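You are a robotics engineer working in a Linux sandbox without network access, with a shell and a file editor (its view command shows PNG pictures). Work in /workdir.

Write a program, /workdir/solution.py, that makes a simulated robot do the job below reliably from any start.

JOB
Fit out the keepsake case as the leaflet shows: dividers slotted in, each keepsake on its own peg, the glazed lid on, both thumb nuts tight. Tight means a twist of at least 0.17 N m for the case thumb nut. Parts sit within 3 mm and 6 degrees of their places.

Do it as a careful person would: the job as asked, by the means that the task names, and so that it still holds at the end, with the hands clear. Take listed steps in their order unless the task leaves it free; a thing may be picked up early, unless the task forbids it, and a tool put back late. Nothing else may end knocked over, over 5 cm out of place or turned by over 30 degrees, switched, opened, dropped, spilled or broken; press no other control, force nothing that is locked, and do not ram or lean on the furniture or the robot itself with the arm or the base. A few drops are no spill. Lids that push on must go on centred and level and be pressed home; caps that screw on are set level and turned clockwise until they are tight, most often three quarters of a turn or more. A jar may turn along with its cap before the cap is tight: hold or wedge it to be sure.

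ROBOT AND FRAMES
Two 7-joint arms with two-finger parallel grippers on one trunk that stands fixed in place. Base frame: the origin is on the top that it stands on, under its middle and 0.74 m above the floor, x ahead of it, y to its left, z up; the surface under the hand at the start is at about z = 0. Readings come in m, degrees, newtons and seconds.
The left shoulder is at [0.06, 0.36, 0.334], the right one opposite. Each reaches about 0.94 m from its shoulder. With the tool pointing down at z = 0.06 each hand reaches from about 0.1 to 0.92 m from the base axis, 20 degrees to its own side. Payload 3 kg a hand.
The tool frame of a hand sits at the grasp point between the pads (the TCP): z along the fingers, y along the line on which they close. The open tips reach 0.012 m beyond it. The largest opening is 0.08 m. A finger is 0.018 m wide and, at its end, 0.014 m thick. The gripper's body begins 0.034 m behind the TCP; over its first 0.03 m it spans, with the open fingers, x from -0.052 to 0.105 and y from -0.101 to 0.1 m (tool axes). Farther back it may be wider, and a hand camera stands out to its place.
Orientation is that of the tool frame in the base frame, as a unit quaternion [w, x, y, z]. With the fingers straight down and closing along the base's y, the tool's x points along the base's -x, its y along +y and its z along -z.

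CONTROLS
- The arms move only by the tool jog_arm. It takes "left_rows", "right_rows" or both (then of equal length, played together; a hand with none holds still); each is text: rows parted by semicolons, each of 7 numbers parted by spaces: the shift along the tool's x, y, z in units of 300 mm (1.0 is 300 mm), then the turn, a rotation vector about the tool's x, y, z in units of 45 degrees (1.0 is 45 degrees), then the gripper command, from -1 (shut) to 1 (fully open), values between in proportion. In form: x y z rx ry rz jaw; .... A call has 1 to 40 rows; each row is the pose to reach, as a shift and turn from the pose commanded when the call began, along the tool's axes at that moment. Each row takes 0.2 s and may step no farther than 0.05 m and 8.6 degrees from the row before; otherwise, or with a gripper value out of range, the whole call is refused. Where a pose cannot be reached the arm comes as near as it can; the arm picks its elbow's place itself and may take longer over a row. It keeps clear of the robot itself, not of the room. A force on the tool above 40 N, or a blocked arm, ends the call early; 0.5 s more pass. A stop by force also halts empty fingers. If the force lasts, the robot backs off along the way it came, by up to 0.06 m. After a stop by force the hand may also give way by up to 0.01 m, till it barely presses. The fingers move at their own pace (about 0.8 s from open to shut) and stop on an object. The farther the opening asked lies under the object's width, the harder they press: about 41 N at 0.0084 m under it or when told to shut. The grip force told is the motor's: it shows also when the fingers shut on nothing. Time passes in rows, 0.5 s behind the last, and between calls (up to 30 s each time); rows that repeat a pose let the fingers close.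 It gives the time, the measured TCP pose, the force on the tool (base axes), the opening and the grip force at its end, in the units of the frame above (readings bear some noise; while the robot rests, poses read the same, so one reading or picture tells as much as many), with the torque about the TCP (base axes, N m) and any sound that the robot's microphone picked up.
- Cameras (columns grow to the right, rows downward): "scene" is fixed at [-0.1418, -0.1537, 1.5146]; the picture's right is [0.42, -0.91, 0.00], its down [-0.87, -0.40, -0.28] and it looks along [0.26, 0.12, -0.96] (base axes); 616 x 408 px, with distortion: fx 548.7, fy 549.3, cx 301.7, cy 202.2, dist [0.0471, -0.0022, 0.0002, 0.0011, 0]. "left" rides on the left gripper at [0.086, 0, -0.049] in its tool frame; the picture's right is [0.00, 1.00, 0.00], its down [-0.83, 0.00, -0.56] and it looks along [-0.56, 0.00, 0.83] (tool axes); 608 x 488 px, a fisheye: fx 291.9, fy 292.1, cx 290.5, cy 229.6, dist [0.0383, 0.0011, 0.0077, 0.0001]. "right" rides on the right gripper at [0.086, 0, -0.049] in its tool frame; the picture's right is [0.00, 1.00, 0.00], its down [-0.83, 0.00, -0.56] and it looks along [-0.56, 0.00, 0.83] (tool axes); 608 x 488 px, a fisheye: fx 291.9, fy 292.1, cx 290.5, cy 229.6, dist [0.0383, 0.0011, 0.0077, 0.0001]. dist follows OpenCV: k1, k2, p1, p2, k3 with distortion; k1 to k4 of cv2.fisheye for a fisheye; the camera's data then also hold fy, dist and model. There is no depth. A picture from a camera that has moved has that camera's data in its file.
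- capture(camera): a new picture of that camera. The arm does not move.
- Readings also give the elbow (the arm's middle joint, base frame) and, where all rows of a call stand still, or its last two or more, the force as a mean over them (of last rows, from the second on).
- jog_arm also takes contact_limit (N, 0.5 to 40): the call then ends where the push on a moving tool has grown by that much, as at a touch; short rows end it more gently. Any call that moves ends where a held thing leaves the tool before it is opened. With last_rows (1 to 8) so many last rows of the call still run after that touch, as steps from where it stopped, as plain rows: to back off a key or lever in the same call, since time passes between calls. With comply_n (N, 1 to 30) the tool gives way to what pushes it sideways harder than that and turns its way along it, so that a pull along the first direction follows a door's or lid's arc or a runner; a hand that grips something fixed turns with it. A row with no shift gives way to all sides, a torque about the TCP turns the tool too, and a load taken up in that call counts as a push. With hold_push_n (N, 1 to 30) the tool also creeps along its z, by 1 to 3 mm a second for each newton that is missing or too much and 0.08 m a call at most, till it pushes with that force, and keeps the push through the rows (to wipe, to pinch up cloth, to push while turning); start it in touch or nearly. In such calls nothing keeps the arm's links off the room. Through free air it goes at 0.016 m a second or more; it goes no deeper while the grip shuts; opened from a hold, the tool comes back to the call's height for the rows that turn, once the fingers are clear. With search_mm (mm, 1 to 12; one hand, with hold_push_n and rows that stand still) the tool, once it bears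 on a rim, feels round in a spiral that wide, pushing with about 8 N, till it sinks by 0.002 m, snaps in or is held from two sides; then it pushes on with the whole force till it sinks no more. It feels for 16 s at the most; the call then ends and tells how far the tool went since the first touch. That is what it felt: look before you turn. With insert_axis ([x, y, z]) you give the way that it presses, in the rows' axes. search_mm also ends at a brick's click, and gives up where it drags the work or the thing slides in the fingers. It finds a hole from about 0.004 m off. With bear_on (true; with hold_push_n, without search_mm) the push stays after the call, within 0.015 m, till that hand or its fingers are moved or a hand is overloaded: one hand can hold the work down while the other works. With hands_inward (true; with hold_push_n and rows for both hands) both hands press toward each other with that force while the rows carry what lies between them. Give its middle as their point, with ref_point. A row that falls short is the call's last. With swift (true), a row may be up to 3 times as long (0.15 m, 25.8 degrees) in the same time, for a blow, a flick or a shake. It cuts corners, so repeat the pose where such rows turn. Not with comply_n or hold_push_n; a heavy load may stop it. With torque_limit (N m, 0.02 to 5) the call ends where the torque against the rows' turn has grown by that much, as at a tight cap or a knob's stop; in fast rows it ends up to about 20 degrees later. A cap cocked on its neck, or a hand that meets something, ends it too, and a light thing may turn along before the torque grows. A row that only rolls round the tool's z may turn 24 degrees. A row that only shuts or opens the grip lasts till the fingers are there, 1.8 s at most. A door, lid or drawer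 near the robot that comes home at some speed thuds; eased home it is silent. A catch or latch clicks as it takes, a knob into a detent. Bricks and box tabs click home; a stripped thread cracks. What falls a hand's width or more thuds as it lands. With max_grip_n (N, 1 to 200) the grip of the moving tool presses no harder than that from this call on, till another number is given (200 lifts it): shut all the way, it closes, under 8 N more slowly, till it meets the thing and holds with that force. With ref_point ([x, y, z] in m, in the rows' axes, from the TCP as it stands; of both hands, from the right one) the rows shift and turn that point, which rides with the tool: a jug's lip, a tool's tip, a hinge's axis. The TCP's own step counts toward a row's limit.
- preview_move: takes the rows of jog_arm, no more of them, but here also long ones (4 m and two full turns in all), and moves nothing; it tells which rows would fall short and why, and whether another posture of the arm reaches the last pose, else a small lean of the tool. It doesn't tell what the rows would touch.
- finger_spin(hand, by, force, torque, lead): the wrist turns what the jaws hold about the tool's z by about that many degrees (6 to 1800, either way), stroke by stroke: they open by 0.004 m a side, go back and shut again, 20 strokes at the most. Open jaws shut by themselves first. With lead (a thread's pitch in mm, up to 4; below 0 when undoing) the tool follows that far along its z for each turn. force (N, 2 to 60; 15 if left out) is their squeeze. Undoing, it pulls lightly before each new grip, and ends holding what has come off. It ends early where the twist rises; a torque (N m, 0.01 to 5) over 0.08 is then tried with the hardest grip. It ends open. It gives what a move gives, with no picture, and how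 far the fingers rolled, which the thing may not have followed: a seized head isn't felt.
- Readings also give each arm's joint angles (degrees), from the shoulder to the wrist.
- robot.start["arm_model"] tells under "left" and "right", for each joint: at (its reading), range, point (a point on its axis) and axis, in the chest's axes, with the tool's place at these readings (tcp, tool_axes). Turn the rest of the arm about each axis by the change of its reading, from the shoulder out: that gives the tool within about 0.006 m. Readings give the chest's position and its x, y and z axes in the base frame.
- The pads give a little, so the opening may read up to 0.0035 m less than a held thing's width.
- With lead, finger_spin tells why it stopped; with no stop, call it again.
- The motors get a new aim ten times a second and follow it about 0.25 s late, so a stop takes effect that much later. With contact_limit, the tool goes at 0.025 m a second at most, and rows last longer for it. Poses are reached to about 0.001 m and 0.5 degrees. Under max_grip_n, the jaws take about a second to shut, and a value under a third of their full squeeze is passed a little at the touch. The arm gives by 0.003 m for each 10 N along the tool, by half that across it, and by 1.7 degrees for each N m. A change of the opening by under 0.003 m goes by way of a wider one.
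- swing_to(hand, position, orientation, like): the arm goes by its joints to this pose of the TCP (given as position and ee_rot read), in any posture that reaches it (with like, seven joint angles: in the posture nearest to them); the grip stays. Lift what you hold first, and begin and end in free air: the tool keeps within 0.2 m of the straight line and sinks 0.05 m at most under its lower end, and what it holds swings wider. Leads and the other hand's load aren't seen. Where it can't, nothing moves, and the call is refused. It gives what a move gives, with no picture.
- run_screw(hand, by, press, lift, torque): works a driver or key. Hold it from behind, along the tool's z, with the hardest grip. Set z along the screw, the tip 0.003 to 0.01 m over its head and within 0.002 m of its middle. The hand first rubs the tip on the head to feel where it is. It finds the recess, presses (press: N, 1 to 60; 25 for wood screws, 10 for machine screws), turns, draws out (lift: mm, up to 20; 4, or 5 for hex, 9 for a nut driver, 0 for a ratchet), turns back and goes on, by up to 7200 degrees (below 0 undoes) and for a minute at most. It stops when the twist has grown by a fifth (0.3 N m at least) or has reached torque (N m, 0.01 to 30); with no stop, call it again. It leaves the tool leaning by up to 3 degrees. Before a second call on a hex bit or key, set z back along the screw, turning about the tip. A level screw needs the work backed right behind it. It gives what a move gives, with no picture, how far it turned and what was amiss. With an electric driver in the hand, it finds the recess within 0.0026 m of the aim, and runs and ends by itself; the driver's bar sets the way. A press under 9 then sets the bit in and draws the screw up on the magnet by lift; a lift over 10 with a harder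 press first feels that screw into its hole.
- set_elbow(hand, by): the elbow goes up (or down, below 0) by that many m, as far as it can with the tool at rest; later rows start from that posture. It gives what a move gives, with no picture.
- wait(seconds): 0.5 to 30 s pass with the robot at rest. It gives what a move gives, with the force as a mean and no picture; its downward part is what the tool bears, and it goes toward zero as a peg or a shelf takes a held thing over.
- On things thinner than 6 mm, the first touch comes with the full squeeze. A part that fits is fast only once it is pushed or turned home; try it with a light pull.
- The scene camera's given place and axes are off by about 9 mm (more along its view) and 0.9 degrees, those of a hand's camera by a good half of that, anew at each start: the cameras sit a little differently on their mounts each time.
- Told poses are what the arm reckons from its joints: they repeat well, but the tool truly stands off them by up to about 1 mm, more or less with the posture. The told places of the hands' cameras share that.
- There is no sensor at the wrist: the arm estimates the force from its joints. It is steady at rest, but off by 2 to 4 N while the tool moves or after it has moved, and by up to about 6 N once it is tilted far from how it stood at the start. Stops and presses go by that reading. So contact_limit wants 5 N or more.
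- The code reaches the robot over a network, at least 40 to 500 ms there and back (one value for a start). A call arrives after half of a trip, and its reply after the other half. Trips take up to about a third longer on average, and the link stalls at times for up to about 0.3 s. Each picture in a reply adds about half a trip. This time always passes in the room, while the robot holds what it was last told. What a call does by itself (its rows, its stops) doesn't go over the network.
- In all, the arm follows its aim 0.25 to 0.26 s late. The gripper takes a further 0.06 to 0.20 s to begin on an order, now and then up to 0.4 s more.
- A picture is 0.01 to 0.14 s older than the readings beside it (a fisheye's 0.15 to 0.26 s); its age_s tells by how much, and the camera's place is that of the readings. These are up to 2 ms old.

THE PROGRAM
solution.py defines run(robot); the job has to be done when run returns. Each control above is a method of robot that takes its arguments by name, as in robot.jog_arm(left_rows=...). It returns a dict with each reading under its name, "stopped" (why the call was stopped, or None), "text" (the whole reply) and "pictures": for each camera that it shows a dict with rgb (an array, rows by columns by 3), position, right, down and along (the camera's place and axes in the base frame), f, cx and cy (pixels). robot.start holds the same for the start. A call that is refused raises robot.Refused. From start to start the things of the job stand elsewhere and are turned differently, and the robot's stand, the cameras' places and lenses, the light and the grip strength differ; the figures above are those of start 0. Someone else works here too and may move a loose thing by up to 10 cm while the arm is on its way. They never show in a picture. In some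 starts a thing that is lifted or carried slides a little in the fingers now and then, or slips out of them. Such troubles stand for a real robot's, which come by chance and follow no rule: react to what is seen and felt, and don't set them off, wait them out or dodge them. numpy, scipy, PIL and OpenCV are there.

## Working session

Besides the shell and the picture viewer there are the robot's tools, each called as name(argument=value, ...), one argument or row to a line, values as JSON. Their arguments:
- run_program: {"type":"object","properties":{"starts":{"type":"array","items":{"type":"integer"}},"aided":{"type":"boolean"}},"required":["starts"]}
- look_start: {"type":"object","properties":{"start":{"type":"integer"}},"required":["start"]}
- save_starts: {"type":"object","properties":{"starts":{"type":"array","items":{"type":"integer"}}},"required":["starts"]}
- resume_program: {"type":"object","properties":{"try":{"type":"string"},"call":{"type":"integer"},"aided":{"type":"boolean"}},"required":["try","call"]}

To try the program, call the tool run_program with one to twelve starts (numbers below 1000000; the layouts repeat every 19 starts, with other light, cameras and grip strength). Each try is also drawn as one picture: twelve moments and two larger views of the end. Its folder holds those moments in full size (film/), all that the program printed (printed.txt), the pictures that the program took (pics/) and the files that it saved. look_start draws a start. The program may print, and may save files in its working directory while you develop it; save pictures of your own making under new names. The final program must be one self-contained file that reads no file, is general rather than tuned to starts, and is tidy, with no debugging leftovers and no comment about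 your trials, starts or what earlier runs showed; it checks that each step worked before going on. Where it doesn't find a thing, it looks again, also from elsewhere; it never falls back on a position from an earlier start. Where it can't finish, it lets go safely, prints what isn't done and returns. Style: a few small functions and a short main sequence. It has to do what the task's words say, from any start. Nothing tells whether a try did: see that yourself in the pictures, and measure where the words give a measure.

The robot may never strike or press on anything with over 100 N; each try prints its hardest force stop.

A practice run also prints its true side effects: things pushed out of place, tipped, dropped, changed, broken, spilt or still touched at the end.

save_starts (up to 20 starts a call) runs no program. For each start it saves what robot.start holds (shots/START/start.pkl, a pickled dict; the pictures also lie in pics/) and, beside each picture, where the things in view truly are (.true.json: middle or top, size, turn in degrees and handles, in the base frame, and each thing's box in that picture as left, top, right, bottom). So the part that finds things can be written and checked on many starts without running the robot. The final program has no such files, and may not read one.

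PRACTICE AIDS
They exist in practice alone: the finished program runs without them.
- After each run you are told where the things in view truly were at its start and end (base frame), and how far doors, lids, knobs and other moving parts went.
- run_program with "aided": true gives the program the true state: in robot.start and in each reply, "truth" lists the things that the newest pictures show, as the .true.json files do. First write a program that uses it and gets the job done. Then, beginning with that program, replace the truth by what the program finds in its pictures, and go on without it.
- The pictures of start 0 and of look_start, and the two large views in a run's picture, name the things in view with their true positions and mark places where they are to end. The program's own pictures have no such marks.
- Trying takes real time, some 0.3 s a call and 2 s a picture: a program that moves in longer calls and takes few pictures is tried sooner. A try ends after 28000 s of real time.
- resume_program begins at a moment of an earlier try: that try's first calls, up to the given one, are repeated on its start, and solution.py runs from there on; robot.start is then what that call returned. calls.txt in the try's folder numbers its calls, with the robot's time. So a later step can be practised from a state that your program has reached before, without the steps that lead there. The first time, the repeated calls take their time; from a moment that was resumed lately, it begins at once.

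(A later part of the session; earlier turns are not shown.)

run_program(
  starts=[76,86,87,88,90,92,94,59,61,64,65,70],
  aided=true,
)

```text
start 76: the program ran to its end; ended at 1332 s after 628 calls; force stops 0; side effects: none; picture: runs/032_start76/film.png
truly, at the start (base frame, m): keepsake case middle [0.407, 0.115, 0.046], turned -90.0 degrees; long divider middle [0.289, 0.115, 0.022], turned -90.0 degrees; short divider middle [0.242, 0.195, 0.022], turned -90.0 degrees; short divider middle [0.242, 0.035, 0.022], turned -90.0 degrees; short divider middle [0.197, 0.115, 0.022], turned -90.0 degrees; urchin shell middle [0.271, -0.251, 0.011], turned 7.0 degrees; pine cone middle [0.385, -0.061, 0.028], turned -73.0 degrees; thread reel middle [0.131, 0.072, 0.016], turned 82.0 degrees; table bell middle [0.297, -0.053, 0.027], turned -177.0 degrees; bottle cork middle [0.472, -0.221, 0.027], turned -78.0 degrees; chess pawn middle [0.402, -0.107, 0.028], turned -66.0 degrees; toy lighthouse middle [0.176, -0.193, 0.028], turned -145.0 degrees; glazed case lid middle [0.368, 0.452, 0.017], turned -50.0 degrees; case thumb nut middle [0.453, -0.095, 0.014], turned 23.0 degrees; case thumb nut middle [0.4, -0.189, 0.014], turned -60.0 degrees; keepsake leaflet middle [0.63, 0.115, 0.133], turned -90.0 degrees
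truly, at the end (base frame, m): keepsake case middle [0.401, 0.114, 0.046], turned -91.0 degrees; long divider middle [0.401, 0.114, 0.03], turned -91.0 degrees; short divider middle [0.402, 0.176, 0.03], turned 179.0 degrees; short divider middle [0.4, 0.052, 0.03], turned -1.0 degrees; short divider middle [0.401, 0.114, 0.03], turned -1.0 degrees; pine cone middle [0.433, 0.144, 0.036], turned 16.0 degrees; thread reel middle [0.431, 0.083, 0.033], turned 51.0 degrees; table bell middle [0.43, 0.02, 0.035], turned -149.0 degrees; bottle cork middle [0.372, 0.208, 0.035], turned -5.0 degrees; chess pawn middle [0.371, 0.146, 0.036], turned -6.0 degrees; toy lighthouse middle [0.369, 0.084, 0.036], turned -87.0 degrees; painted egg middle [0.367, 0.022, 0.034], turned -145.0 degrees; glazed case lid middle [0.401, 0.114, 0.067], turned -91.0 degrees; case thumb nut middle [0.403, 0.247, 0.08], turned -22.0 degrees; case thumb nut middle [0.398, -0.019, 0.08], turned -73.0 degrees
The case is fitted out.

start 86: the program ran to its end; ended at 1400 s after 683 calls; force stops 0; side effects: none; picture: runs/032_start86/film.png
truly, at the start (base frame, m): keepsake case middle [0.407, 0.215, 0.046], turned -90.0 degrees; long divider middle [0.289, 0.215, 0.022], turned -90.0 degrees; short divider middle [0.242, 0.295, 0.022], turned -90.0 degrees; short divider middle [0.242, 0.135, 0.022], turned -90.0 degrees; short divider middle [0.197, 0.215, 0.022], turned -90.0 degrees; urchin shell middle [0.432, -0.101, 0.02], turned 30.0 degrees; pine cone middle [0.464, -0.179, 0.019], turned 43.0 degrees; thread reel middle [0.115, -0.008, 0.016], turned -25.0 degrees; table bell middle [0.309, -0.1, 0.027], turned 15.0 degrees; bottle cork middle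 [0.077, -0.127, 0.018], turned -170.0 degrees; chess pawn middle [0.329, -0.186, 0.019], turned 43.0 degrees; toy lighthouse middle [0.52, -0.047, 0.028], turned 74.0 degrees; painted egg middle [0.143, 0.073, 0.017], turned 97.0 degrees; glazed case lid middle [0.347, 0.475, 0.017], turned 0.0 degrees; case thumb nut middle [0.307, -0.01, 0.014], turned -32.0 degrees; case thumb nut middle [0.158, 0.212, 0.005], turned 19.0 degrees
truly, at the end (base frame, m): keepsake case middle [0.398, 0.227, 0.046], turned -89.0 degrees; long divider middle [0.398, 0.227, 0.03], turned -89.0 degrees; short divider middle [0.398, 0.227, 0.03], turned 1.0 degrees; short divider middle [0.399, 0.165, 0.03], turned -179.0 degrees; short divider middle [0.396, 0.288, 0.03], turned 1.0 degrees; urchin shell middle [0.426, 0.321, 0.028], turned 104.0 degrees; pine cone middle [0.428, 0.259, 0.036], turned 165.0 degrees; thread reel middle [0.429, 0.196, 0.033], turned 141.0 degrees; table bell middle [0.431, 0.134, 0.035], turned 46.0 degrees; bottle cork middle [0.365, 0.319, 0.035], turned -108.0 degrees; chess pawn middle [0.366, 0.257, 0.036], turned 74.0 degrees; toy lighthouse middle [0.367, 0.195, 0.036], turned 136.0 degrees; painted egg middle [0.369, 0.133, 0.034], turned 81.0 degrees; glazed case lid middle [0.397, 0.227, 0.067], turned -89.0 degrees; case thumb nut middle [0.395, 0.36, 0.08], turned 155.0 degrees; case thumb nut middle [0.401, 0.094, 0.08], turned -61.0 degrees
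The case is fitted out.

start 87: the program ran to its end; ended at 1337 s after 778 calls; force stops 0; side effects: none; picture: runs/032_start87/film.png
truly, at the start (base frame, m): keepsake case middle [0.407, 0.215, 0.046], turned -90.0 degrees; long divider middle [0.289, 0.215, 0.022], turned -90.0 degrees; short divider middle [0.242, 0.295, 0.022], turned -90.0 degrees; short divider middle [0.242, 0.135, 0.022], turned -90.0 degrees; short divider middle [0.197, 0.215, 0.022], turned -90.0 degrees; urchin shell middle [0.294, -0.182, 0.011], turned -57.0 degrees; pine cone middle [0.2, -0.162, 0.019], turned -21.0 degrees; thread reel middle [0.242, -0.062, 0.025], turned 47.0 degrees; table bell middle [0.19, 0.11, 0.027], turned 32.0 degrees; bottle cork middle [0.55, -0.096, 0.018], turned -162.0 degrees; chess pawn middle [0.188, -0.097, 0.028], turned -152.0 degrees; toy lighthouse middle [0.454, -0.014, 0.028], turned -36.0 degrees; painted egg middle [0.409, -0.109, 0.026], turned 112.0 degrees; glazed case lid middle [0.288, 0.536, 0.017], turned 150.0 degrees; case thumb nut middle [0.43, -0.177, 0.005], turned 146.0 degrees; case thumb nut middle [0.352, -0.175, 0.005], turned -77.0 degrees
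truly, at the end (base frame, m): keepsake case middle [0.407, 0.214, 0.046], turned -89.0 degrees; long divider middle [0.408, 0.215, 0.03], turned -89.0 degrees; short divider middle [0.408, 0.214, 0.03], turned 1.0 degrees; short divider middle [0.407, 0.276, 0.03], turned 1.0 degrees; short divider middle [0.408, 0.152, 0.03], turned -179.0 degrees; pine cone middle [0.438, 0.245, 0.036], turned 84.0 degrees; thread reel middle [0.439, 0.184, 0.033], turned 168.0 degrees; table bell middle [0.44, 0.122, 0.035], turned 64.0 degrees; bottle cork middle [0.375, 0.307, 0.035], turned -117.0 degrees; chess pawn middle [0.376, 0.245, 0.036], turned -76.0 degrees; toy lighthouse middle [0.377, 0.183, 0.036], turned 26.0 degrees; painted egg middle [0.377, 0.121, 0.034], turned 159.0 degrees; glazed case lid middle [0.407, 0.214, 0.067], turned 91.0 degrees; case thumb nut middle [0.409, 0.081, 0.08], turned 172.0 degrees; case thumb nut middle [0.352, -0.175, 0.005], turned -77.0 degrees
long divider: it does not go in
short divider: it does not go in
table bell: it slipped out of the fingers
thumb nut: it does not come tight
Stopped: the thumb nut could not be put in its place. Not done: thumb nut, thumb nut

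start 88: the program ran to its end; ended at 1486 s after 699 calls; force stops 0; side effects: none; picture: runs/032_start88/film.png
truly, at the start (base frame, m): keepsake case middle [0.407, 0.115, 0.046], turned -90.0 degrees; long divider middle [0.289, 0.115, 0.022], turned -90.0 degrees; short divider middle [0.242, 0.195, 0.022], turned -90.0 degrees; short divider middle [0.242, 0.035, 0.022], turned -90.0 degrees; short divider middle [0.197, 0.115, 0.022], turned -90.0 degrees; urchin shell middle [0.537, -0.132, 0.011], turned -94.0 degrees; pine cone middle [0.078, -0.126, 0.019], turned -177.0 degrees; thread reel middle [0.131, -0.063, 0.016], turned -50.0 degrees; table bell middle [0.366, -0.317, 0.018], turned -103.0 degrees; bottle cork middle [0.452, -0.091, 0.027], turned -138.0 degrees; chess pawn middle [0.144, 0.134, 0.019], turned 142.0 degrees; toy lighthouse middle [0.219, -0.223, 0.028], turned -176.0 degrees; painted egg middle [0.47, -0.162, 0.026], turned 107.0 degrees; glazed case lid middle [0.339, 0.475, 0.016], turned -162.0 degrees; case thumb nut middle [0.511, -0.232, 0.014], turned 49.0 degrees; case thumb nut middle [0.221, -0.061, 0.014], turned -173.0 degrees
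truly, at the end (base frame, m): keepsake case middle [0.4, 0.117, 0.046], turned -91.0 degrees; long divider middle [0.401, 0.117, 0.03], turned -91.0 degrees; short divider middle [0.399, 0.055, 0.03], turned -1.0 degrees; short divider middle [0.402, 0.178, 0.03], turned -1.0 degrees; short divider middle [0.401, 0.116, 0.03], turned -1.0 degrees; urchin shell middle [0.433, 0.209, 0.028], turned -52.0 degrees; pine cone middle [0.431, 0.147, 0.036], turned -73.0 degrees; thread reel middle [0.431, 0.085, 0.033], turned 80.0 degrees; table bell middle [0.429, 0.024, 0.035], turned -89.0 degrees; bottle cork middle [0.371, 0.21, 0.035], turned -150.0 degrees; chess pawn middle [0.37, 0.149, 0.036], turned 65.0 degrees; toy lighthouse middle [0.369, 0.087, 0.036], turned 168.0 degrees; painted egg middle [0.368, 0.024, 0.034], turned 153.0 degrees; glazed case lid middle [0.401, 0.117, 0.067], turned 89.0 degrees; case thumb nut middle [0.403, 0.25, 0.08], turned 72.0 degrees; case thumb nut middle [0.398, -0.016, 0.08], turned -178.0 degrees
thread reel: it is not where it was
The case is fitted out.

start 90: the program ran to its end; ended at 1385 s after 618 calls; force stops 0; side effects: none; picture: runs/032_start90/film.png
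truly, at the start (base frame, m): keepsake case middle [0.404, 0.172, 0.046], turned 81.0 degrees; long divider middle [0.289, 0.215, 0.022], turned -90.0 degrees; short divider middle [0.242, 0.295, 0.022], turned -90.0 degrees; short divider middle [0.242, 0.135, 0.022], turned -90.0 degrees; short divider middle [0.197, 0.215, 0.022], turned -90.0 degrees; urchin shell middle [0.108, 0.132, 0.011], turned -102.0 degrees; pine cone middle [0.416, -0.061, 0.028], turned -42.0 degrees; thread reel middle [0.258, -0.176, 0.016], turned -29.0 degrees; table bell middle [0.382, -0.166, 0.018], turned 90.0 degrees; bottle cork middle [0.53, -0.15, 0.018], turned -26.0 degrees; chess pawn middle [0.107, 0.039, 0.019], turned 1.0 degrees; toy lighthouse middle [0.431, -0.009, 0.028], turned 179.0 degrees; painted egg middle [0.187, -0.132, 0.026], turned 94.0 degrees; glazed case lid middle [0.302, 0.529, 0.017], turned 130.0 degrees; case thumb nut middle [0.208, 0.077, 0.014], turned 12.0 degrees; case thumb nut middle [0.338, -0.052, 0.014], turned 105.0 degrees
truly, at the end (base frame, m): keepsake case middle [0.399, 0.17, 0.046], turned 82.0 degrees; long divider middle [0.399, 0.17, 0.03], turned -98.0 degrees; short divider middle [0.39, 0.109, 0.03], turned -8.0 degrees; short divider middle [0.408, 0.231, 0.03], turned -8.0 degrees; short divider middle [0.399, 0.169, 0.03], turned -8.0 degrees; urchin shell middle [0.442, 0.257, 0.028], turned -95.0 degrees; pine cone middle [0.433, 0.196, 0.036], turned 40.0 degrees; thread reel middle [0.425, 0.134, 0.033], turned -8.0 degrees; table bell middle [0.416, 0.073, 0.035], turned 123.0 degrees; bottle cork middle [0.381, 0.266, 0.035], turned 10.0 degrees; chess pawn middle [0.373, 0.205, 0.036], turned 69.0 degrees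; toy lighthouse middle [0.364, 0.143, 0.036], turned -144.0 degrees; painted egg middle [0.355, 0.081, 0.034], turned 157.0 degrees; glazed case lid middle [0.399, 0.169, 0.067], turned 82.0 degrees; case thumb nut middle [0.417, 0.301, 0.08], turned 100.0 degrees; case thumb nut middle [0.38, 0.038, 0.08], turned 102.0 degrees
table bell: it is not where it was
The case is fitted out.

start 92: the program ran to its end; ended at 1618 s after 787 calls; force stops 0; side effects: none; picture: runs/032_start92/film.png
truly, at the start (base frame, m): keepsake case middle [0.432, 0.086, 0.046], turned 96.0 degrees; long divider middle [0.289, 0.115, 0.022], turned -90.0 degrees; short divider middle [0.242, 0.195, 0.022], turned -90.0 degrees; short divider middle [0.242, 0.035, 0.022], turned -90.0 degrees; short divider middle [0.197, 0.115, 0.022], turned -90.0 degrees; urchin shell middle [0.605, -0.175, 0.011], turned 12.0 degrees; pine cone middle [0.297, -0.092, 0.028], turned -93.0 degrees; thread reel middle [0.299, -0.14, 0.025], turned -104.0 degrees; table bell middle [0.205, -0.283, 0.018], turned 103.0 degrees; bottle cork middle [0.263, -0.261, 0.018], turned 164.0 degrees; chess pawn middle [0.457, -0.178, 0.028], turned 10.0 degrees; toy lighthouse middle [0.363, -0.229, 0.028], turned -107.0 degrees; painted egg middle [0.194, -0.005, 0.026], turned -24.0 degrees; glazed case lid middle [0.36, 0.429, 0.017], turned 34.0 degrees; case thumb nut middle [0.221, -0.208, 0.014], turned 136.0 degrees; keepsake leaflet middle [0.63, 0.115, 0.133], turned -90.0 degrees
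truly, at the end (base frame, m): keepsake case middle [0.427, 0.094, 0.046], turned 95.0 degrees; long divider middle [0.427, 0.094, 0.03], turned -85.0 degrees; short divider middle [0.427, 0.094, 0.03], turned -175.0 degrees; short divider middle [0.421, 0.156, 0.03], turned 5.0 degrees; short divider middle [0.433, 0.032, 0.03], turned -175.0 degrees; urchin shell middle [0.449, 0.189, 0.028], turned 92.0 degrees; pine cone middle [0.455, 0.127, 0.036], turned 17.0 degrees; thread reel middle [0.461, 0.066, 0.033], turned -9.0 degrees; table bell middle [0.467, 0.005, 0.035], turned -157.0 degrees; bottle cork middle [0.387, 0.184, 0.035], turned -131.0 degrees; chess pawn middle [0.393, 0.122, 0.036], turned 44.0 degrees; toy lighthouse middle [0.399, 0.06, 0.036], turned -132.0 degrees; painted egg middle [0.405, -0.002, 0.034], turned 118.0 degrees; glazed case lid middle [0.427, 0.094, 0.067], turned -84.0 degrees; case thumb nut middle [0.439, -0.039, 0.08], turned -166.0 degrees; case thumb nut middle [0.414, 0.226, 0.08], turned 148.0 degrees
urchin shell: the right hand is stuck
The hand does not come free: the right hand did not get through
No look from there: the right hand is stuck
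No look from there: the right hand is stuck
table bell: it is not where it was
The case is fitted out.

start 94: the program ran to its end; ended at 1497 s after 713 calls; force stops 0; side effects: none; picture: runs/032_start94/film.png
truly, at the start (base frame, m): keepsake case middle [0.407, 0.015, 0.046], turned -90.0 degrees; long divider middle [0.289, 0.015, 0.022], turned -90.0 degrees; short divider middle [0.242, 0.095, 0.022], turned -90.0 degrees; short divider middle [0.242, -0.065, 0.022], turned -90.0 degrees; short divider middle [0.197, 0.015, 0.022], turned -90.0 degrees; urchin shell middle [0.397, -0.173, 0.02], turned 55.0 degrees; pine cone middle [0.536, -0.261, 0.019], turned -138.0 degrees; thread reel middle [0.503, -0.171, 0.025], turned -41.0 degrees; table bell middle [0.474, -0.321, 0.027], turned 122.0 degrees; bottle cork middle [0.24, -0.214, 0.027], turned 128.0 degrees; toy lighthouse middle [0.254, -0.384, 0.019], turned -68.0 degrees; painted egg middle [0.219, -0.158, 0.026], turned 116.0 degrees; glazed case lid middle [0.356, 0.344, 0.017], turned -6.0 degrees; keepsake leaflet middle [0.635, 0.032, 0.133], turned -90.0 degrees; keepsake project board middle [0.347, 0.015, 0.01], turned -90.0 degrees
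truly, at the end (base frame, m): keepsake case middle [0.405, 0.016, 0.046], turned -90.0 degrees; long divider middle [0.405, 0.016, 0.03], turned -91.0 degrees; short divider middle [0.405, -0.046, 0.03], turned 179.0 degrees; short divider middle [0.406, 0.016, 0.03], turned 0.0 degrees; short divider middle [0.406, 0.078, 0.03], turned 180.0 degrees; urchin shell middle [0.437, 0.109, 0.028], turned 69.0 degrees; pine cone middle [0.437, 0.047, 0.036], turned 11.0 degrees; thread reel middle [0.436, -0.015, 0.033], turned -41.0 degrees; bottle cork middle [0.375, 0.109, 0.035], turned 130.0 degrees; chess pawn middle [0.375, 0.047, 0.036], turned -120.0 degrees; toy lighthouse middle [0.374, -0.015, 0.036], turned -54.0 degrees; painted egg middle [0.374, -0.077, 0.034], turned 175.0 degrees; glazed case lid middle [0.405, 0.016, 0.067], turned -91.0 degrees; case thumb nut middle [0.406, 0.149, 0.08], turned 100.0 degrees; case thumb nut middle [0.404, -0.117, 0.08], turned -76.0 degrees
bottle cork: it is not where it was
The case is fitted out.

start 59: the program ran to its end; ended at 1378 s after 695 calls; force stops 0; side effects: none; picture: runs/032_start59/film.png
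truly, at the start (base frame, m): keepsake case middle [0.407, 0.115, 0.046], turned -90.0 degrees; long divider middle [0.289, 0.115, 0.022], turned -90.0 degrees; short divider middle [0.242, 0.195, 0.022], turned -90.0 degrees; short divider middle [0.242, 0.035, 0.022], turned -90.0 degrees; short divider middle [0.197, 0.115, 0.022], turned -90.0 degrees; urchin shell middle [0.13, -0.104, 0.011], turned -102.0 degrees; pine cone middle [0.289, -0.281, 0.019], turned 52.0 degrees; thread reel middle [0.212, -0.223, 0.025], turned 83.0 degrees; table bell middle [0.429, -0.186, 0.027], turned -16.0 degrees; bottle cork middle [0.576, -0.16, 0.018], turned 119.0 degrees; chess pawn middle [0.439, -0.267, 0.01], turned 0.0 degrees; toy lighthouse middle [0.436, -0.121, 0.028], turned 0.0 degrees; painted egg middle [0.278, -0.174, 0.026], turned -23.0 degrees; glazed case lid middle [0.273, 0.393, 0.017], turned 173.0 degrees; case thumb nut middle [0.077, -0.074, 0.005], turned 134.0 degrees; case thumb nut middle [0.202, -0.068, 0.014], turned -17.0 degrees
truly, at the end (base frame, m): keepsake case middle [0.399, 0.112, 0.046], turned -90.0 degrees; long divider middle [0.399, 0.112, 0.03], turned -90.0 degrees; short divider middle [0.399, 0.05, 0.03], turned 180.0 degrees; short divider middle [0.399, 0.173, 0.03], turned 0.0 degrees; short divider middle [0.399, 0.112, 0.03], turned 0.0 degrees; urchin shell middle [0.43, 0.204, 0.028], turned 21.0 degrees; pine cone middle [0.431, 0.142, 0.036], turned 143.0 degrees; thread reel middle [0.431, 0.08, 0.033], turned -157.0 degrees; table bell middle [0.43, 0.019, 0.035], turned -2.0 degrees; bottle cork middle [0.368, 0.205, 0.035], turned -148.0 degrees; chess pawn middle [0.368, 0.142, 0.036], turned -13.0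 degrees; toy lighthouse middle [0.368, 0.081, 0.036], turned 59.0 degrees; painted egg middle [0.368, 0.019, 0.034], turned 55.0 degrees; glazed case lid middle [0.4, 0.112, 0.067], turned 90.0 degrees; case thumb nut middle [0.399, -0.021, 0.08], turned 5.0 degrees; case thumb nut middle [0.399, 0.245, 0.08], turned 21.0 degrees
thumb nut: the left hand did not get through
The case is fitted out.

start 61: the program ran to its end; ended at 1880 s after 968 calls; force stops 0; side effects: none; picture: runs/032_start61/film.png
truly, at the start (base frame, m): keepsake case middle [0.4, 0.117, 0.046], turned -90.0 degrees; long divider middle [0.282, 0.117, 0.022], turned -90.0 degrees; short divider middle [0.235, 0.197, 0.022], turned -90.0 degrees; short divider middle [0.236, 0.037, 0.022], turned -90.0 degrees; short divider middle [0.19, 0.117, 0.022], turned -90.0 degrees; urchin shell middle [0.288, -0.12, 0.02], turned -24.0 degrees; pine cone middle [0.226, -0.246, 0.019], turned 101.0 degrees; thread reel middle [0.609, -0.151, 0.016], turned -86.0 degrees; table bell middle [0.267, -0.19, 0.027], turned -67.0 degrees; bottle cork middle [0.497, -0.197, 0.027], turned 5.0 degrees; chess pawn middle [0.126, -0.012, 0.01], turned 109.0 degrees; toy lighthouse middle [0.29, -0.268, 0.011], turned 178.0 degrees; painted egg middle [0.378, -0.262, 0.017], turned -126.0 degrees; glazed case lid middle [0.288, 0.401, 0.017], turned -167.0 degrees; case thumb nut middle [0.089, 0.159, 0.005], turned -178.0 degrees; case thumb nut middle [0.091, -0.114, 0.005], turned 21.0 degrees
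truly, at the end (base frame, m): keepsake case middle [0.393, 0.116, 0.046], turned -91.0 degrees; long divider middle [0.393, 0.116, 0.03], turned -91.0 degrees; short divider middle [0.392, 0.054, 0.03], turned -1.0 degrees; short divider middle [0.393, 0.116, 0.03], turned -1.0 degrees; short divider middle [0.394, 0.178, 0.03], turned 179.0 degrees; urchin shell middle [0.426, 0.208, 0.028], turned -161.0 degrees; pine cone middle [0.424, 0.147, 0.036], turned -110.0 degrees; thread reel middle [0.423, 0.085, 0.033], turned 32.0 degrees; table bell middle [0.422, 0.023, 0.035], turned -68.0 degrees; bottle cork middle [0.364, 0.209, 0.035], turned 49.0 degrees; chess pawn middle [0.363, 0.148, 0.036], turned 50.0 degrees; toy lighthouse middle [0.362, 0.086, 0.036], turned -57.0 degrees; painted egg middle [0.36, 0.024, 0.034], turned -53.0 degrees; glazed case lid middle [0.393, 0.116, 0.067], turned 89.0 degrees; case thumb nut middle [0.395, 0.249, 0.08], turned 95.0 degrees; case thumb nut middle [0.39, -0.017, 0.08], turned 8.0 degrees
urchin shell: it does not go in
lid: it slipped out of the fingers
The case is fitted out.

start 64: the program ran to its end; ended at 2401 s after 1191 calls; force stops 0; side effects: none; picture: runs/032_start64/film.png
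truly, at the start (base frame, m): keepsake case middle [0.407, 0.215, 0.046], turned -90.0 degrees; long divider middle [0.289, 0.215, 0.022], turned -90.0 degrees; short divider middle [0.242, 0.295, 0.022], turned -90.0 degrees; short divider middle [0.242, 0.135, 0.022], turned -90.0 degrees; short divider middle [0.197, 0.215, 0.022], turned -90.0 degrees; urchin shell middle [0.589, -0.084, 0.011], turned -168.0 degrees; pine cone middle [0.265, -0.128, 0.028], turned 176.0 degrees; thread reel middle [0.127, -0.027, 0.013], turned -101.0 degrees; table bell middle [0.247, -0.172, 0.018], turned -100.0 degrees; bottle cork middle [0.185, -0.133, 0.027], turned -91.0 degrees; chess pawn middle [0.22, 0.035, 0.028], turned 51.0 degrees; toy lighthouse middle [0.515, -0.119, 0.028], turned 159.0 degrees; painted egg middle [0.152, 0.25, 0.017], turned -76.0 degrees; glazed case lid middle [0.386, 0.544, 0.017], turned -64.0 degrees; case thumb nut middle [0.118, -0.113, 0.005], turned -61.0 degrees; case thumb nut middle [0.09, 0.213, 0.005], turned -16.0 degrees
truly, at the end (base frame, m): keepsake case middle [0.403, 0.215, 0.046], turned -90.0 degrees; long divider middle [0.403, 0.216, 0.03], turned -90.0 degrees; short divider middle [0.403, 0.154, 0.03], turned 0.0 degrees; short divider middle [0.403, 0.277, 0.03], turned 180.0 degrees; short divider middle [0.403, 0.215, 0.03], turned 0.0 degrees; urchin shell middle [0.322, -0.001, 0.02], turned -140.0 degrees; pine cone middle [0.434, 0.246, 0.036], turned -54.0 degrees; thread reel middle [0.434, 0.184, 0.033], turned 11.0 degrees; table bell middle [0.434, 0.123, 0.035], turned -101.0 degrees; bottle cork middle [0.372, 0.309, 0.035], turned -61.0 degrees; chess pawn middle [0.372, 0.247, 0.036],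 turned 80.0 degrees; toy lighthouse middle [0.372, 0.185, 0.036], turned -171.0 degrees; painted egg middle [0.372, 0.123, 0.034], turned -91.0 degrees; glazed case lid middle [0.403, 0.215, 0.067], turned -90.0 degrees; case thumb nut middle [0.403, 0.082, 0.08], turned -69.0 degrees; case thumb nut middle [0.452, -0.01, 0.014], turned -66.0 degrees
urchin shell: it is not where it was
urchin shell: it does not go in
urchin shell: it does not go in
urchin shell: it does not go in
urchin shell: it does not go in
thumb nut: no hand finds room to get there
The hand does not come free: it slipped out of the fingers
DEV ABORT

start 65: the program ran to its end; ended at 1939 s after 979 calls; force stops 0; side effects: none; picture: runs/032_start65/film.png
truly, at the start (base frame, m): keepsake case middle [0.407, 0.065, 0.046], turned -90.0 degrees; long divider middle [0.289, 0.065, 0.022], turned -90.0 degrees; short divider middle [0.242, 0.145, 0.022], turned -90.0 degrees; short divider middle [0.242, -0.015, 0.022], turned -90.0 degrees; short divider middle [0.197, 0.065, 0.022], turned -90.0 degrees; urchin shell middle [0.2, -0.111, 0.02], turned 27.0 degrees; pine cone middle [0.117, -0.07, 0.019], turned -99.0 degrees; thread reel middle [0.272, -0.33, 0.013], turned 170.0 degrees; table bell middle [0.285, -0.132, 0.027], turned -70.0 degrees; bottle cork middle [0.435, -0.331, 0.018], turned -148.0 degrees; chess pawn middle [0.374, -0.196, 0.028], turned -130.0 degrees; toy lighthouse middle [0.553, -0.254, 0.011], turned 87.0 degrees; painted egg middle [0.42, -0.14, 0.026], turned 24.0 degrees; glazed case lid middle [0.317, 0.34, 0.017], turned -15.0 degrees; case thumb nut middle [0.156, -0.206, 0.005], turned -138.0 degrees; case thumb nut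 middle [0.438, -0.207, 0.014], turned 57.0 degrees
truly, at the end (base frame, m): keepsake case middle [0.398, 0.069, 0.046], turned -92.0 degrees; long divider middle [0.399, 0.069, 0.03], turned -92.0 degrees; short divider middle [0.396, 0.008, 0.03], turned -2.0 degrees; short divider middle [0.399, 0.07, 0.03], turned -2.0 degrees; short divider middle [0.4, 0.132, 0.03], turned -2.0 degrees; urchin shell middle [0.433, 0.161, 0.028], turned 128.0 degrees; pine cone middle [0.431, 0.099, 0.036], turned 64.0 degrees; thread reel middle [0.429, 0.037, 0.033], turned 144.0 degrees; table bell middle [0.426, -0.025, 0.035], turned -72.0 degrees; bottle cork middle [0.37, 0.163, 0.035], turned -76.0 degrees; chess pawn middle [0.368, 0.101, 0.036], turned -69.0 degrees; toy lighthouse middle [0.366, 0.04, 0.036], turned 85.0 degrees; painted egg middle [0.364, -0.022, 0.034], turned 111.0 degrees; glazed case lid middle [0.399, 0.07, 0.067], turned -92.0 degrees; case thumb nut middle [0.394, -0.064, 0.08], turned -86.0 degrees; case thumb nut middle [0.402, 0.202, 0.08], turned -47.0 degrees
lid: it does not go in
thumb nut: it does not come tight
Stopped: the thumb nut could not be put in its place. Not done: thumb nut

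start 70: the program ran to its end; ended at 1494 s after 786 calls; force stops 0; side effects: none; picture: runs/032_start70/film.png
truly, at the start (base frame, m): keepsake case middle [0.407, 0.165, 0.046], turned -90.0 degrees; long divider middle [0.289, 0.165, 0.022], turned -90.0 degrees; short divider middle [0.242, 0.245, 0.022], turned -90.0 degrees; short divider middle [0.242, 0.085, 0.022], turned -90.0 degrees; short divider middle [0.197, 0.165, 0.022], turned -90.0 degrees; urchin shell middle [0.18, -0.008, 0.02], turned 90.0 degrees; pine cone middle [0.059, 0.061, 0.019], turned -43.0 degrees; thread reel middle [0.348, -0.054, 0.025], turned 9.0 degrees; table bell middle [0.515, -0.114, 0.027], turned 95.0 degrees; bottle cork middle [0.466, -0.008, 0.027], turned 96.0 degrees; chess pawn middle [0.2, -0.154, 0.028], turned 45.0 degrees; toy lighthouse middle [0.249, -0.218, 0.019], turned 138.0 degrees; painted egg middle [0.123, 0.111, 0.017], turned 7.0 degrees; glazed case lid middle [0.294, 0.449, 0.017], turned 173.0 degrees; case thumb nut middle [0.103, 0.249, 0.005], turned -17.0 degrees; case thumb nut middle [0.165, -0.217, 0.005], turned 144.0 degrees
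truly, at the end (base frame, m): keepsake case middle [0.396, 0.173, 0.046], turned -87.0 degrees; long divider middle [0.396, 0.173, 0.03], turned -87.0 degrees; short divider middle [0.396, 0.174, 0.03], turned 3.0 degrees; short divider middle [0.393, 0.235, 0.03], turned 3.0 degrees; short divider middle [0.399, 0.111, 0.03], turned -177.0 degrees; urchin shell middle [0.421, 0.268, 0.028], turned 152.0 degrees; pine cone middle [0.425, 0.206, 0.036], turned 36.0 degrees; thread reel middle [0.428, 0.144, 0.033], turned 103.0 degrees; table bell middle [0.432, 0.083, 0.035], turned 105.0 degrees; bottle cork middle [0.36, 0.265, 0.035], turned 23.0 degrees; chess pawn middle [0.364, 0.203, 0.036], turned 93.0 degrees; toy lighthouse middle [0.366, 0.141, 0.036], turned -129.0 degrees; painted egg middle [0.37, 0.079, 0.034], turned -20.0 degrees; glazed case lid middle [0.396, 0.173, 0.067], turned 93.0 degrees; case thumb nut middle [0.403, 0.04, 0.08], turned -50.0 degrees; case thumb nut middle [0.389, 0.306, 0.08], turned -176.0 degrees
pine cone: it is not where it was
table bell: it slipped out of the fingers
The case is fitted out.
```

```bash
cd /workdir; for s in 76 86 87 88 90 92 94 59 61 64 65 70; do echo "== $s"; grep -E "wring|finger_spin" runs/032_start$s/log.txt | cut -c1-230; done
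```

```text
== 76
#535 t907 finger_spin  None ['fingers rolled: 360.0', 'strokes: 3'] [-2, 27, 46, 133, -38, 33, -195]
#539 t972 finger_spin  None ['fingers rolled: 910.0', 'strokes: 6'] [-12, 35, 57, 132, -50, 38, -199]
#543 t1044 finger_spin STOP the twist at the wrist rose to the torque asked for ['fingers rolled: 852.0', 'strokes: 7', 'stopped: the twist at the wrist rose to the torque asked for'] [-5, 30, 50, 133, -44, 34, -145]
#561 t1071 wring 0.33 [13, 22, 33, 135, -26, 28, -57] | 
#593 t1147 finger_spin  None ['fingers rolled: 360.0', 'strokes: 4'] [66, 43, -7, 91, 7, 47, -47]
#597 t1214 finger_spin  None ['fingers rolled: 1070.0', 'strokes: 7'] [74, 45, -16, 90, 16, 48, 119]
#601 t1283 finger_spin STOP the twist at the wrist rose to the torque asked for ['fingers rolled: 714.0', 'strokes: 7', 'stopped: the twist at the wrist rose to the torque asked for'] [44, 46, 20, 90, -20, 48, -23]
#619 t1308 wring 0.28 [46, 45, 17, 91, -16, 47, -5] | 
== 86
#553 t878 finger_spin  None ['fingers rolled: 360.0', 'strokes: 4'] [46, 24, 6, 125, -4, 32, -34]
#557 t944 finger_spin  None ['fingers rolled: 1070.0', 'strokes: 7'] [79, 27, -26, 125, 21, 33, 119]
#561 t1016 finger_spin  None ['fingers rolled: 779.0', 'strokes: 7'] [48, 25, 4, 125, -5, 30, 34]
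#579 t1038 wring 0.19 [37, 25, 14, 125, -12, 31, -7] | 
#580 t1068 finger_spin  None ['fingers rolled: 240.0', 'strokes: 5'] [49, 24, 3, 126, -3, 30, 45]
#598 t1091 wring 0.20 [37, 25, 15, 125, -12, 31, -7] | 
#630 t1156 finger_spin  None ['fingers rolled: 360.0', 'strokes: 3'] [74, -6, -77, 165, -21, 17, -209]
#634 t1223 finger_spin  None ['fingers rolled: 910.0', 'strokes: 6'] [82, -10, -89, 164, -36, 19, -209]
#638 t1291 finger_spin  None ['fingers rolled: 900.0', 'strokes: 6'] [82, -10, -90, 165, -38, 18, -208]
#656 t1316 wring 0.12 [63, -2, -64, 167, -6, 14, -70] | 
#657 t1366 finger_spin  None ['fingers rolled: 240.0', 'strokes: 7'] [78, -45, -96, 160, -76, 47, -97]
#675 t1389 wring 0.20 [80, -36, -96, 161, -71, 38, -27] | 
== 87
#668 t1029 finger_spin  None ['fingers rolled: 360.0', 'strokes: 4'] [55, 11, -15, 148, 8, 22, -57]
#672 t1092 finger_spin  None ['fingers rolled: 1040.0', 'strokes: 7'] [-6, 16, 41, 147, -26, 24, -172]
#676 t1158 finger_spin STOP the twist at the wrist rose to the torque asked for ['fingers rolled: 764.0', 'strokes: 7', 'stopped: the twist at the wrist rose to the torque asked for'] [8, 13, 29, 148, -16, 22, -62]
#694 t1179 wring 0.07 [8, 13, 28, 148, -17, 22, -63] | 
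#695 t1191 finger_spin STOP the twist at the wrist rose to the torque asked for ['fingers rolled: 1.0', 'strokes: 2', 'stopped: the twist at the wrist rose to the torque asked for'] [7, 13, 29, 148, -17, 22, -64]
#713 t1212 wring 0.17 [7, 13, 29, 148, -17, 22, -64] | 
#714 t1225 finger_spin STOP the twist at the wrist rose to the torque asked for ['fingers rolled: 29.0', 'strokes: 2', 'stopped: the twist at the wrist rose to the torque asked for'] [1, 14, 34, 147, -20, 22, -92]
#732 t1246 wring 0.16 [7, 13, 28, 147, -17, 22, -62] | 
#733 t1258 finger_spin STOP the twist at the wrist rose to the torque asked for ['fingers rolled: 1.0', 'strokes: 2', 'stopped: the twist at the wrist rose to the torque asked for'] [7, 13, 29, 147, -17, 22, -64]
#751 t1279 wring 0.11 [7, 13, 29, 147, -17, 22, -63] | 
#752 t1290 finger_spin STOP the twist at the wrist rose to the torque asked for ['fingers rolled: 1.0', 'strokes: 2', 'stopped: the twist at the wrist rose to the torque asked for'] [6, 13, 29, 147, -17, 22, -66]
#756 t1306 finger_spin STOP the twist at the wrist rose to the torque asked for ['fingers rolled: 29.0', 'strokes: 2', 'stopped: the twist at the wrist rose to the torque asked for'] [1, 14, 34, 147, -21, 22, -93]
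#774 t1328 wring 0.04 [7, 13, 28, 147, -17, 22, -63] | 
== 88
#553 t945 finger_spin  None ['fingers rolled: 360.0', 'strokes: 3'] [-2, 28, 47, 133, -39, 34, -195]
#557 t1009 finger_spin  None ['fingers rolled: 910.0', 'strokes: 6'] [-13, 35, 58, 132, -50, 39, -197]
#561 t1084 finger_spin  None ['fingers rolled: 907.0', 'strokes: 7'] [-14, 35, 58, 133, -52, 39, -191]
#579 t1111 wring 0.15 [12, 22, 33, 135, -26, 28, -56] | 
#580 t1123 finger_spin STOP the twist at the wrist rose to the torque asked for ['fingers rolled: 12.0', 'strokes: 2', 'stopped: the twist at the wrist rose to the torque asked for'] [10, 23, 36, 135, -28, 29, -69]
#598 t1147 wring 0.20 [12, 22, 33, 135, -26, 28, -57] | 
#645 t1255 finger_spin  None ['fingers rolled: 360.0', 'strokes: 4'] [64, 44, -4, 90, 4, 47, -45]
#649 t1321 finger_spin  None ['fingers rolled: 1070.0', 'strokes: 7'] [74, 45, -16, 90, 15, 48, 118]
#653 t1390 finger_spin STOP the twist at the wrist rose to the torque asked for ['fingers rolled: 739.0', 'strokes: 7', 'stopped: the twist at the wrist rose to the torque asked for'] [36, 49, 30, 89, -30, 50, -76]
#671 t1414 wring 0.16 [46, 45, 17, 90, -16, 48, -6] | 
#672 t1442 finger_spin STOP the twist at the wrist rose to the torque asked for ['fingers rolled: 172.0', 'strokes: 4', 'stopped: the twist at the wrist rose to the torque asked for'] [45, 46, 19, 89, -19, 48, -15]
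#690 t1465 wring 0.21 [46, 45, 18, 90, -17, 47, -6] | 
== 90
#527 t979 finger_spin  None ['fingers rolled: 360.0', 'strokes: 3'] [91, 24, -37, 134, 28, 30, 115]
#531 t1045 finger_spin  None ['fingers rolled: 900.0', 'strokes: 6'] [84, 22, -31, 134, 23, 29, 119]
#535 t1110 finger_spin  None ['fingers rolled: 900.0', 'strokes: 6'] [84, 22, -30, 134, 24, 28, 118]
#553 t1140 wring 0.27 [58, 19, -7, 135, 5, 26, -19] | 
#583 t1202 finger_spin  None ['fingers rolled: 360.0', 'strokes: 3'] [69, 54, -11, 71, 10, 56, 96]
#587 t1266 finger_spin  None ['fingers rolled: 910.0', 'strokes: 6'] [66, 54, -7, 72, 6, 55, 108]
#591 t1331 finger_spin  None ['fingers rolled: 900.0', 'strokes: 6'] [66, 53, -6, 73, 6, 54, 109]
#609 t1361 wring 0.25 [50, 55, 16, 72, -16, 55, -7] | 
== 92
#659 t1127 finger_spin  None ['fingers rolled: 360.0', 'strokes: 3'] [-9, 42, 56, 122, -51, 44, -184]
#663 t1190 finger_spin  None ['fingers rolled: 910.0', 'strokes: 6'] [-9, 42, 56, 122, -52, 44, -194]
#667 t1254 finger_spin  None ['fingers rolled: 900.0', 'strokes: 6'] [-8, 42, 55, 122, -52, 44, -195]
#685 t1283 wring 0.18 [15, 28, 30, 125, -26, 33, -58] | 
#686 t1295 finger_spin STOP the twist at the wrist rose to the torque asked for ['fingers rolled: 1.0', 'strokes: 2', 'stopped: the twist at the wrist rose to the torque asked for'] [15, 28, 31, 125, -26, 33, -59]
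#704 t1320 wring 0.25 [16, 28, 30, 125, -26, 33, -57] | 
#734 t1379 finger_spin  None ['fingers rolled: 360.0', 'strokes: 3'] [-48, 10, 63, 158, -27, 20, -209]
#738 t1444 finger_spin  None ['fingers rolled: 910.0', 'strokes: 6'] [-59, 15, 72, 157, -41, 23, -210]
#742 t1510 finger_spin  None ['fingers rolled: 900.0', 'strokes: 6'] [-60, 17, 71, 157, -43, 23, -209]
#760 t1539 wring 0.10 [-26, 6, 44, 159, -16, 17, -64] | 
#761 t1575 finger_spin STOP the twist at the wrist rose to the torque asked for ['fingers rolled: 157.0', 'strokes: 6', 'stopped: the twist at the wrist rose to the torque asked for'] [-44, 9, 58, 159, -25, 17, -160]
#779 t1602 wring 0.20 [-21, 6, 39, 159, -13, 17, -66] | 
== 94
#547 t958 finger_spin  None ['fingers rolled: 360.0', 'strokes: 4'] [30, 30, 24, 118, -20, 37, -38]
#551 t1023 finger_spin  None ['fingers rolled: 1070.0', 'strokes: 7'] [3, 45, 53, 115, -51, 47, -189]
#555 t1090 finger_spin STOP the twist at the wrist rose to the torque asked for ['fingers rolled: 724.0', 'strokes: 7', 'stopped: the twist at the wrist rose to the torque asked for'] [26, 32, 28, 118, -25, 36, -48]
#573 t1115 wring 0.15 [24, 32, 30, 118, -27, 36, -57] | 
#574 t1128 finger_spin STOP the twist at the wrist rose to the torque asked for ['fingers rolled: 16.0', 'strokes: 2', 'stopped: the twist at the wrist rose to the torque asked for'] [20, 34, 34, 117, -31, 38, -76]
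#592 t1154 wring 0.17 [24, 33, 30, 118, -27, 37, -57] | 
#593 t1166 finger_spin STOP the twist at the wrist rose to the torque asked for ['fingers rolled: 22.0', 'strokes: 2', 'stopped: the twist at the wrist rose to the torque asked for'] [20, 34, 34, 117, -31, 38, -77]
#611 t1192 wring 0.00 [24, 33, 31, 118, -27, 37, -57] | 
#612 t1205 finger_spin STOP the twist at the wrist rose to the torque asked for ['fingers rolled: 21.0', 'strokes: 2', 'stopped: the twist at the wrist rose to the torque asked for'] [20, 34, 34, 117, -31, 38, -77]
#630 t1231 wring 0.25 [24, 33, 30, 117, -27, 37, -57] | 
#660 t1289 finger_spin  None ['fingers rolled: 360.0', 'strokes: 3'] [-33, 13, 58, 154, -30, 22, -203]
#664 t1352 finger_spin  None ['fingers rolled: 910.0', 'strokes: 6'] [-34, 15, 58, 153, -35, 22, -210]
#668 t1414 finger_spin  None ['fingers rolled: 900.0', 'strokes: 6'] [-32, 15, 56, 154, -37, 21, -209]
#686 t1443 wring 0.17 [-4, 9, 33, 154, -15, 19, -64] | 
#687 t1456 finger_spin STOP the twist at the wrist rose to the torque asked for ['fingers rolled: 22.0', 'strokes: 2', 'stopped: the twist at the wrist rose to the torque asked for'] [-8, 9, 36, 155, -17, 19, -83]
#705 t1482 wring 0.20 [-4, 9, 32, 155, -14, 18, -65] | 
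== 59
#605 t994 finger_spin  None ['fingers rolled: 360.0', 'strokes: 3'] [-22, 48, 68, 130, -64, 50, -180]
#609 t1058 finger_spin  None ['fingers rolled: 910.0', 'strokes: 6'] [-16, 40, 61, 131, -57, 42, -194]
#613 t1121 finger_spin  None ['fingers rolled: 900.0', 'strokes: 6'] [-14, 38, 59, 131, -55, 41, -196]
#631 t1147 wring 0.21 [12, 23, 34, 134, -27, 29, -56] | 
#661 t1209 finger_spin  None ['fingers rolled: 360.0', 'strokes: 4'] [-1, 1, 19, 163, -2, 16, -40]
#665 t1274 finger_spin  None ['fingers rolled: 1040.0', 'strokes: 7'] [4, 1, 14, 163, -4, 17, -179]
#669 t1343 finger_spin STOP the twist at the wrist rose to the torque asked for ['fingers rolled: 775.0', 'strokes: 7', 'stopped: the twist at the wrist rose to the torque asked for'] [10, 2, 8, 163, 0, 15, 1]
#687 t1364 wring 0.29 [7, 2, 11, 163, -2, 15, -74] | 
== 61
#874 t1468 finger_spin  None ['fingers rolled: 360.0', 'strokes: 3'] [-9, 31, 54, 133, -45, 36, -190]
#878 t1532 finger_spin  None ['fingers rolled: 910.0', 'strokes: 6'] [-14, 36, 59, 133, -52, 39, -198]
#882 t1596 finger_spin  None ['fingers rolled: 900.0', 'strokes: 6'] [-14, 36, 59, 133, -54, 39, -197]
#900 t1622 wring 0.31 [12, 22, 34, 136, -26, 28, -56] | 
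#933 t1702 finger_spin  None ['fingers rolled: 360.0', 'strokes: 4'] [65, 43, -4, 92, 3, 46, -29]
#937 t1767 finger_spin  None ['fingers rolled: 1050.0', 'strokes: 7'] [71, 44, -12, 91, 10, 47, 118]
#941 t1837 finger_spin STOP the twist at the wrist rose to the torque asked for ['fingers rolled: 749.0', 'strokes: 7', 'stopped: the twist at the wrist rose to the torque asked for'] [40, 47, 26, 90, -25, 49, -44]
#959 t1858 wring 0.33 [46, 45, 18, 91, -17, 47, -5] | 
== 64
#1074 t2056 finger_spin  None ['fingers rolled: 360.0', 'strokes: 4'] [48, 10, -8, 148, 6, 21, -56]
#1078 t2124 finger_spin  None ['fingers rolled: 1080.0', 'strokes: 7'] [-23, 21, 56, 146, -40, 27, -202]
#1082 t2194 finger_spin STOP the twist at the wrist rose to the torque asked for ['fingers rolled: 724.0', 'strokes: 7', 'stopped: the twist at the wrist rose to the torque asked for'] [4, 13, 32, 148, -17, 23, -56]
#1100 t2220 wring 0.15 [4, 13, 32, 148, -19, 22, -61] | 
#1101 t2234 finger_spin STOP the twist at the wrist rose to the torque asked for ['fingers rolled: 30.0', 'strokes: 2', 'stopped: the twist at the wrist rose to the torque asked for'] [-3, 14, 38, 148, -24, 23, -92]
#1119 t2261 wring 0.21 [4, 14, 32, 148, -18, 22, -62] | 
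== 65
#775 t1268 finger_spin  None ['fingers rolled: 360.0', 'strokes: 3'] [8, 30, 42, 126, -36, 36, -194]
#779 t1331 finger_spin  None ['fingers rolled: 910.0', 'strokes: 6'] [-4, 38, 54, 125, -49, 42, -196]
#783 t1394 finger_spin  None ['fingers rolled: 900.0', 'strokes: 6'] [-6, 40, 56, 125, -53, 42, -195]
#801 t1419 wring 0.09 [19, 27, 31, 127, -27, 32, -57] | 
#802 t1431 finger_spin STOP the twist at the wrist rose to the torque asked for ['fingers rolled: 2.0', 'strokes: 2', 'stopped: the twist at the wrist rose to the torque asked for'] [19, 27, 32, 127, -27, 32, -60]
#820 t1452 wring 0.10 [19, 27, 32, 128, -26, 32, -57] | 
#821 t1464 finger_spin STOP the twist at the wrist rose to the torque asked for ['fingers rolled: 2.0', 'strokes: 2', 'stopped: the twist at the wrist rose to the torque asked for'] [18, 27, 32, 128, -27, 32, -62]
#839 t1486 wring 0.23 [19, 27, 32, 128, -26, 32, -57] | 
#869 t1551 finger_spin  None ['fingers rolled: 360.0', 'strokes: 5'] [-4, 2, 29, 160, -4, 18, -207]
#873 t1613 finger_spin  None ['fingers rolled: 880.0', 'strokes: 6'] [-1, 3, 25, 160, -5, 18, -186]
#877 t1676 finger_spin  None ['fingers rolled: 900.0', 'strokes: 6'] [-4, 4, 28, 159, -8, 17, -185]
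#881 t1702 finger_spin STOP the twist at the wrist rose to the torque asked for ['fingers rolled: 146.0', 'strokes: 3', 'stopped: the twist at the wrist rose to the torque asked for'] [-19, 5, 41, 160, -11, 17, -111]
#899 t1725 wring 0.13 [-11, 5, 34, 160, -10, 16, -69] | 
#900 t1738 finger_spin STOP the twist at the wrist rose to the torque asked for ['fingers rolled: 17.0', 'strokes: 2', 'stopped: the twist at the wrist rose to the torque asked for'] [-14, 5, 36, 160, -10, 16, -89]
#918 t1760 wring 0.04 [-10, 5, 32, 160, -9, 16, -68] | 
#919 t1784 finger_spin STOP the twist at the wrist rose to the torque asked for ['fingers rolled: 81.0', 'strokes: 4', 'stopped: the twist at the wrist rose to the torque asked for'] [-23, 6, 45, 160, -13, 17, -178]
#937 t1808 wring 0.13 [-6, 4, 29, 160, -8, 16, -69] | 
#938 t1860 finger_spin STOP the twist at the wrist rose to the torque asked for ['fingers rolled: 224.0', 'strokes: 7', 'stopped: the twist at the wrist rose to the torque asked for'] [0, 4, 24, 160, -6, 16, 53]
#956 t1882 wring 0.16 [-12, 5, 35, 160, -10, 16, -68] | 
#957 t1906 finger_spin STOP the twist at the wrist rose to the torque asked for ['fingers rolled: 80.0', 'strokes: 4', 'stopped: the twist at the wrist rose to the torque asked for'] [-22, 5, 44, 160, -13, 16, -148]
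#975 t1930 wring 0.10 [-10, 5, 32, 160, -8, 16, -69] | 
== 70
#651 t986 finger_spin  None ['fingers rolled: 360.0', 'strokes: 3'] [85, 24, -35, 132, 27, 31, 119]
#655 t1051 finger_spin  None ['fingers rolled: 900.0', 'strokes: 6'] [86, 24, -35, 132, 29, 31, 119]
#659 t1115 finger_spin  None ['fingers rolled: 900.0', 'strokes: 6'] [86, 25, -35, 132, 30, 30, 118]
#677 t1140 wring 0.21 [62, 21, -12, 133, 9, 27, -22] | 
#710 t1212 finger_spin  None ['fingers rolled: 360.0', 'strokes: 3'] [89, -9, -87, 165, -31, 18, -209]
#714 t1278 finger_spin  None ['fingers rolled: 900.0', 'strokes: 6'] [85, -8, -83, 166, -32, 18, -208]
#718 t1353 finger_spin STOP the twist at the wrist rose to the torque asked for ['fingers rolled: 867.0', 'strokes: 7', 'stopped: the twist at the wrist rose to the torque asked for'] [80, -5, -77, 167, -22, 15, -189]
#722 t1392 finger_spin  None ['fingers rolled: 240.0', 'strokes: 4'] [46, -2, -38, 168, -4, 14, -80]
#740 t1413 wring 0.09 [42, -2, -34, 168, -4, 14, -72] | 
#741 t1426 finger_spin STOP the twist at the wrist rose to the torque asked for ['fingers rolled: 2.0', 'strokes: 2', 'stopped: the twist at the wrist rose to the torque asked for'] [42, -2, -34, 168, -4, 14, -87]
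#759 t1448 wring 0.18 [38, -2, -30, 168, -3, 14, -73] | 
#760 t1461 finger_spin STOP the twist at the wrist rose to the torque asked for ['fingers rolled: 2.0', 'strokes: 2', 'stopped: the twist at the wrist rose to the torque asked for'] [38, -1, -30, 168, -3, 14, -91]
#778 t1483 wring 0.27 [34, -2, -26, 168, -3, 13, -73] | 
```

```bash
cd /workdir; cat dev/lg.sh; cat dev/n1.py; ls runs/032_start87
```

```text
#!/bin/bash
# lg.sh RUN [width]
grep -v 'head pan\| preview \| search \|take TROUBLE\|approach TROUBLE\|calibrate\|make_out' /workdir/runs/$1/log.txt | cut -d'|' -f1 | sed 's/, / /g; s/\.0\b//g; s/ $//' | cut -d' ' -f1,3- | cut -c1-${2:-150}
import pickle,sys
for s in sys.argv[1:]:
    m=pickle.load(open(f'/workdir/runs/{s}/meta.pkl','rb'))
    L=[l for l in open(f'/workdir/runs/{s}/log.txt') if 'finger_spin' in l]
    print('--',s)
    for l in L[:10]:
        c=int(l.split()[0][1:])
        ks=[k for k in m['shots'] if k>c]
        if not ks: continue
        k=min(ks); sh=m['shots'][k]
        print(c,l.split('[')[1][17:45],[(t['name'][:2],t['centre'][:2],t['foot_top_z'][0],t['yaw']) for t in sh['truth'] if t['name'] in('case thumb nut','keepsake case') and t['centre'][2]>.04])
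calls.txt
film
film.png
log.txt
meta.pkl
pics
printed.txt
solution.py
```

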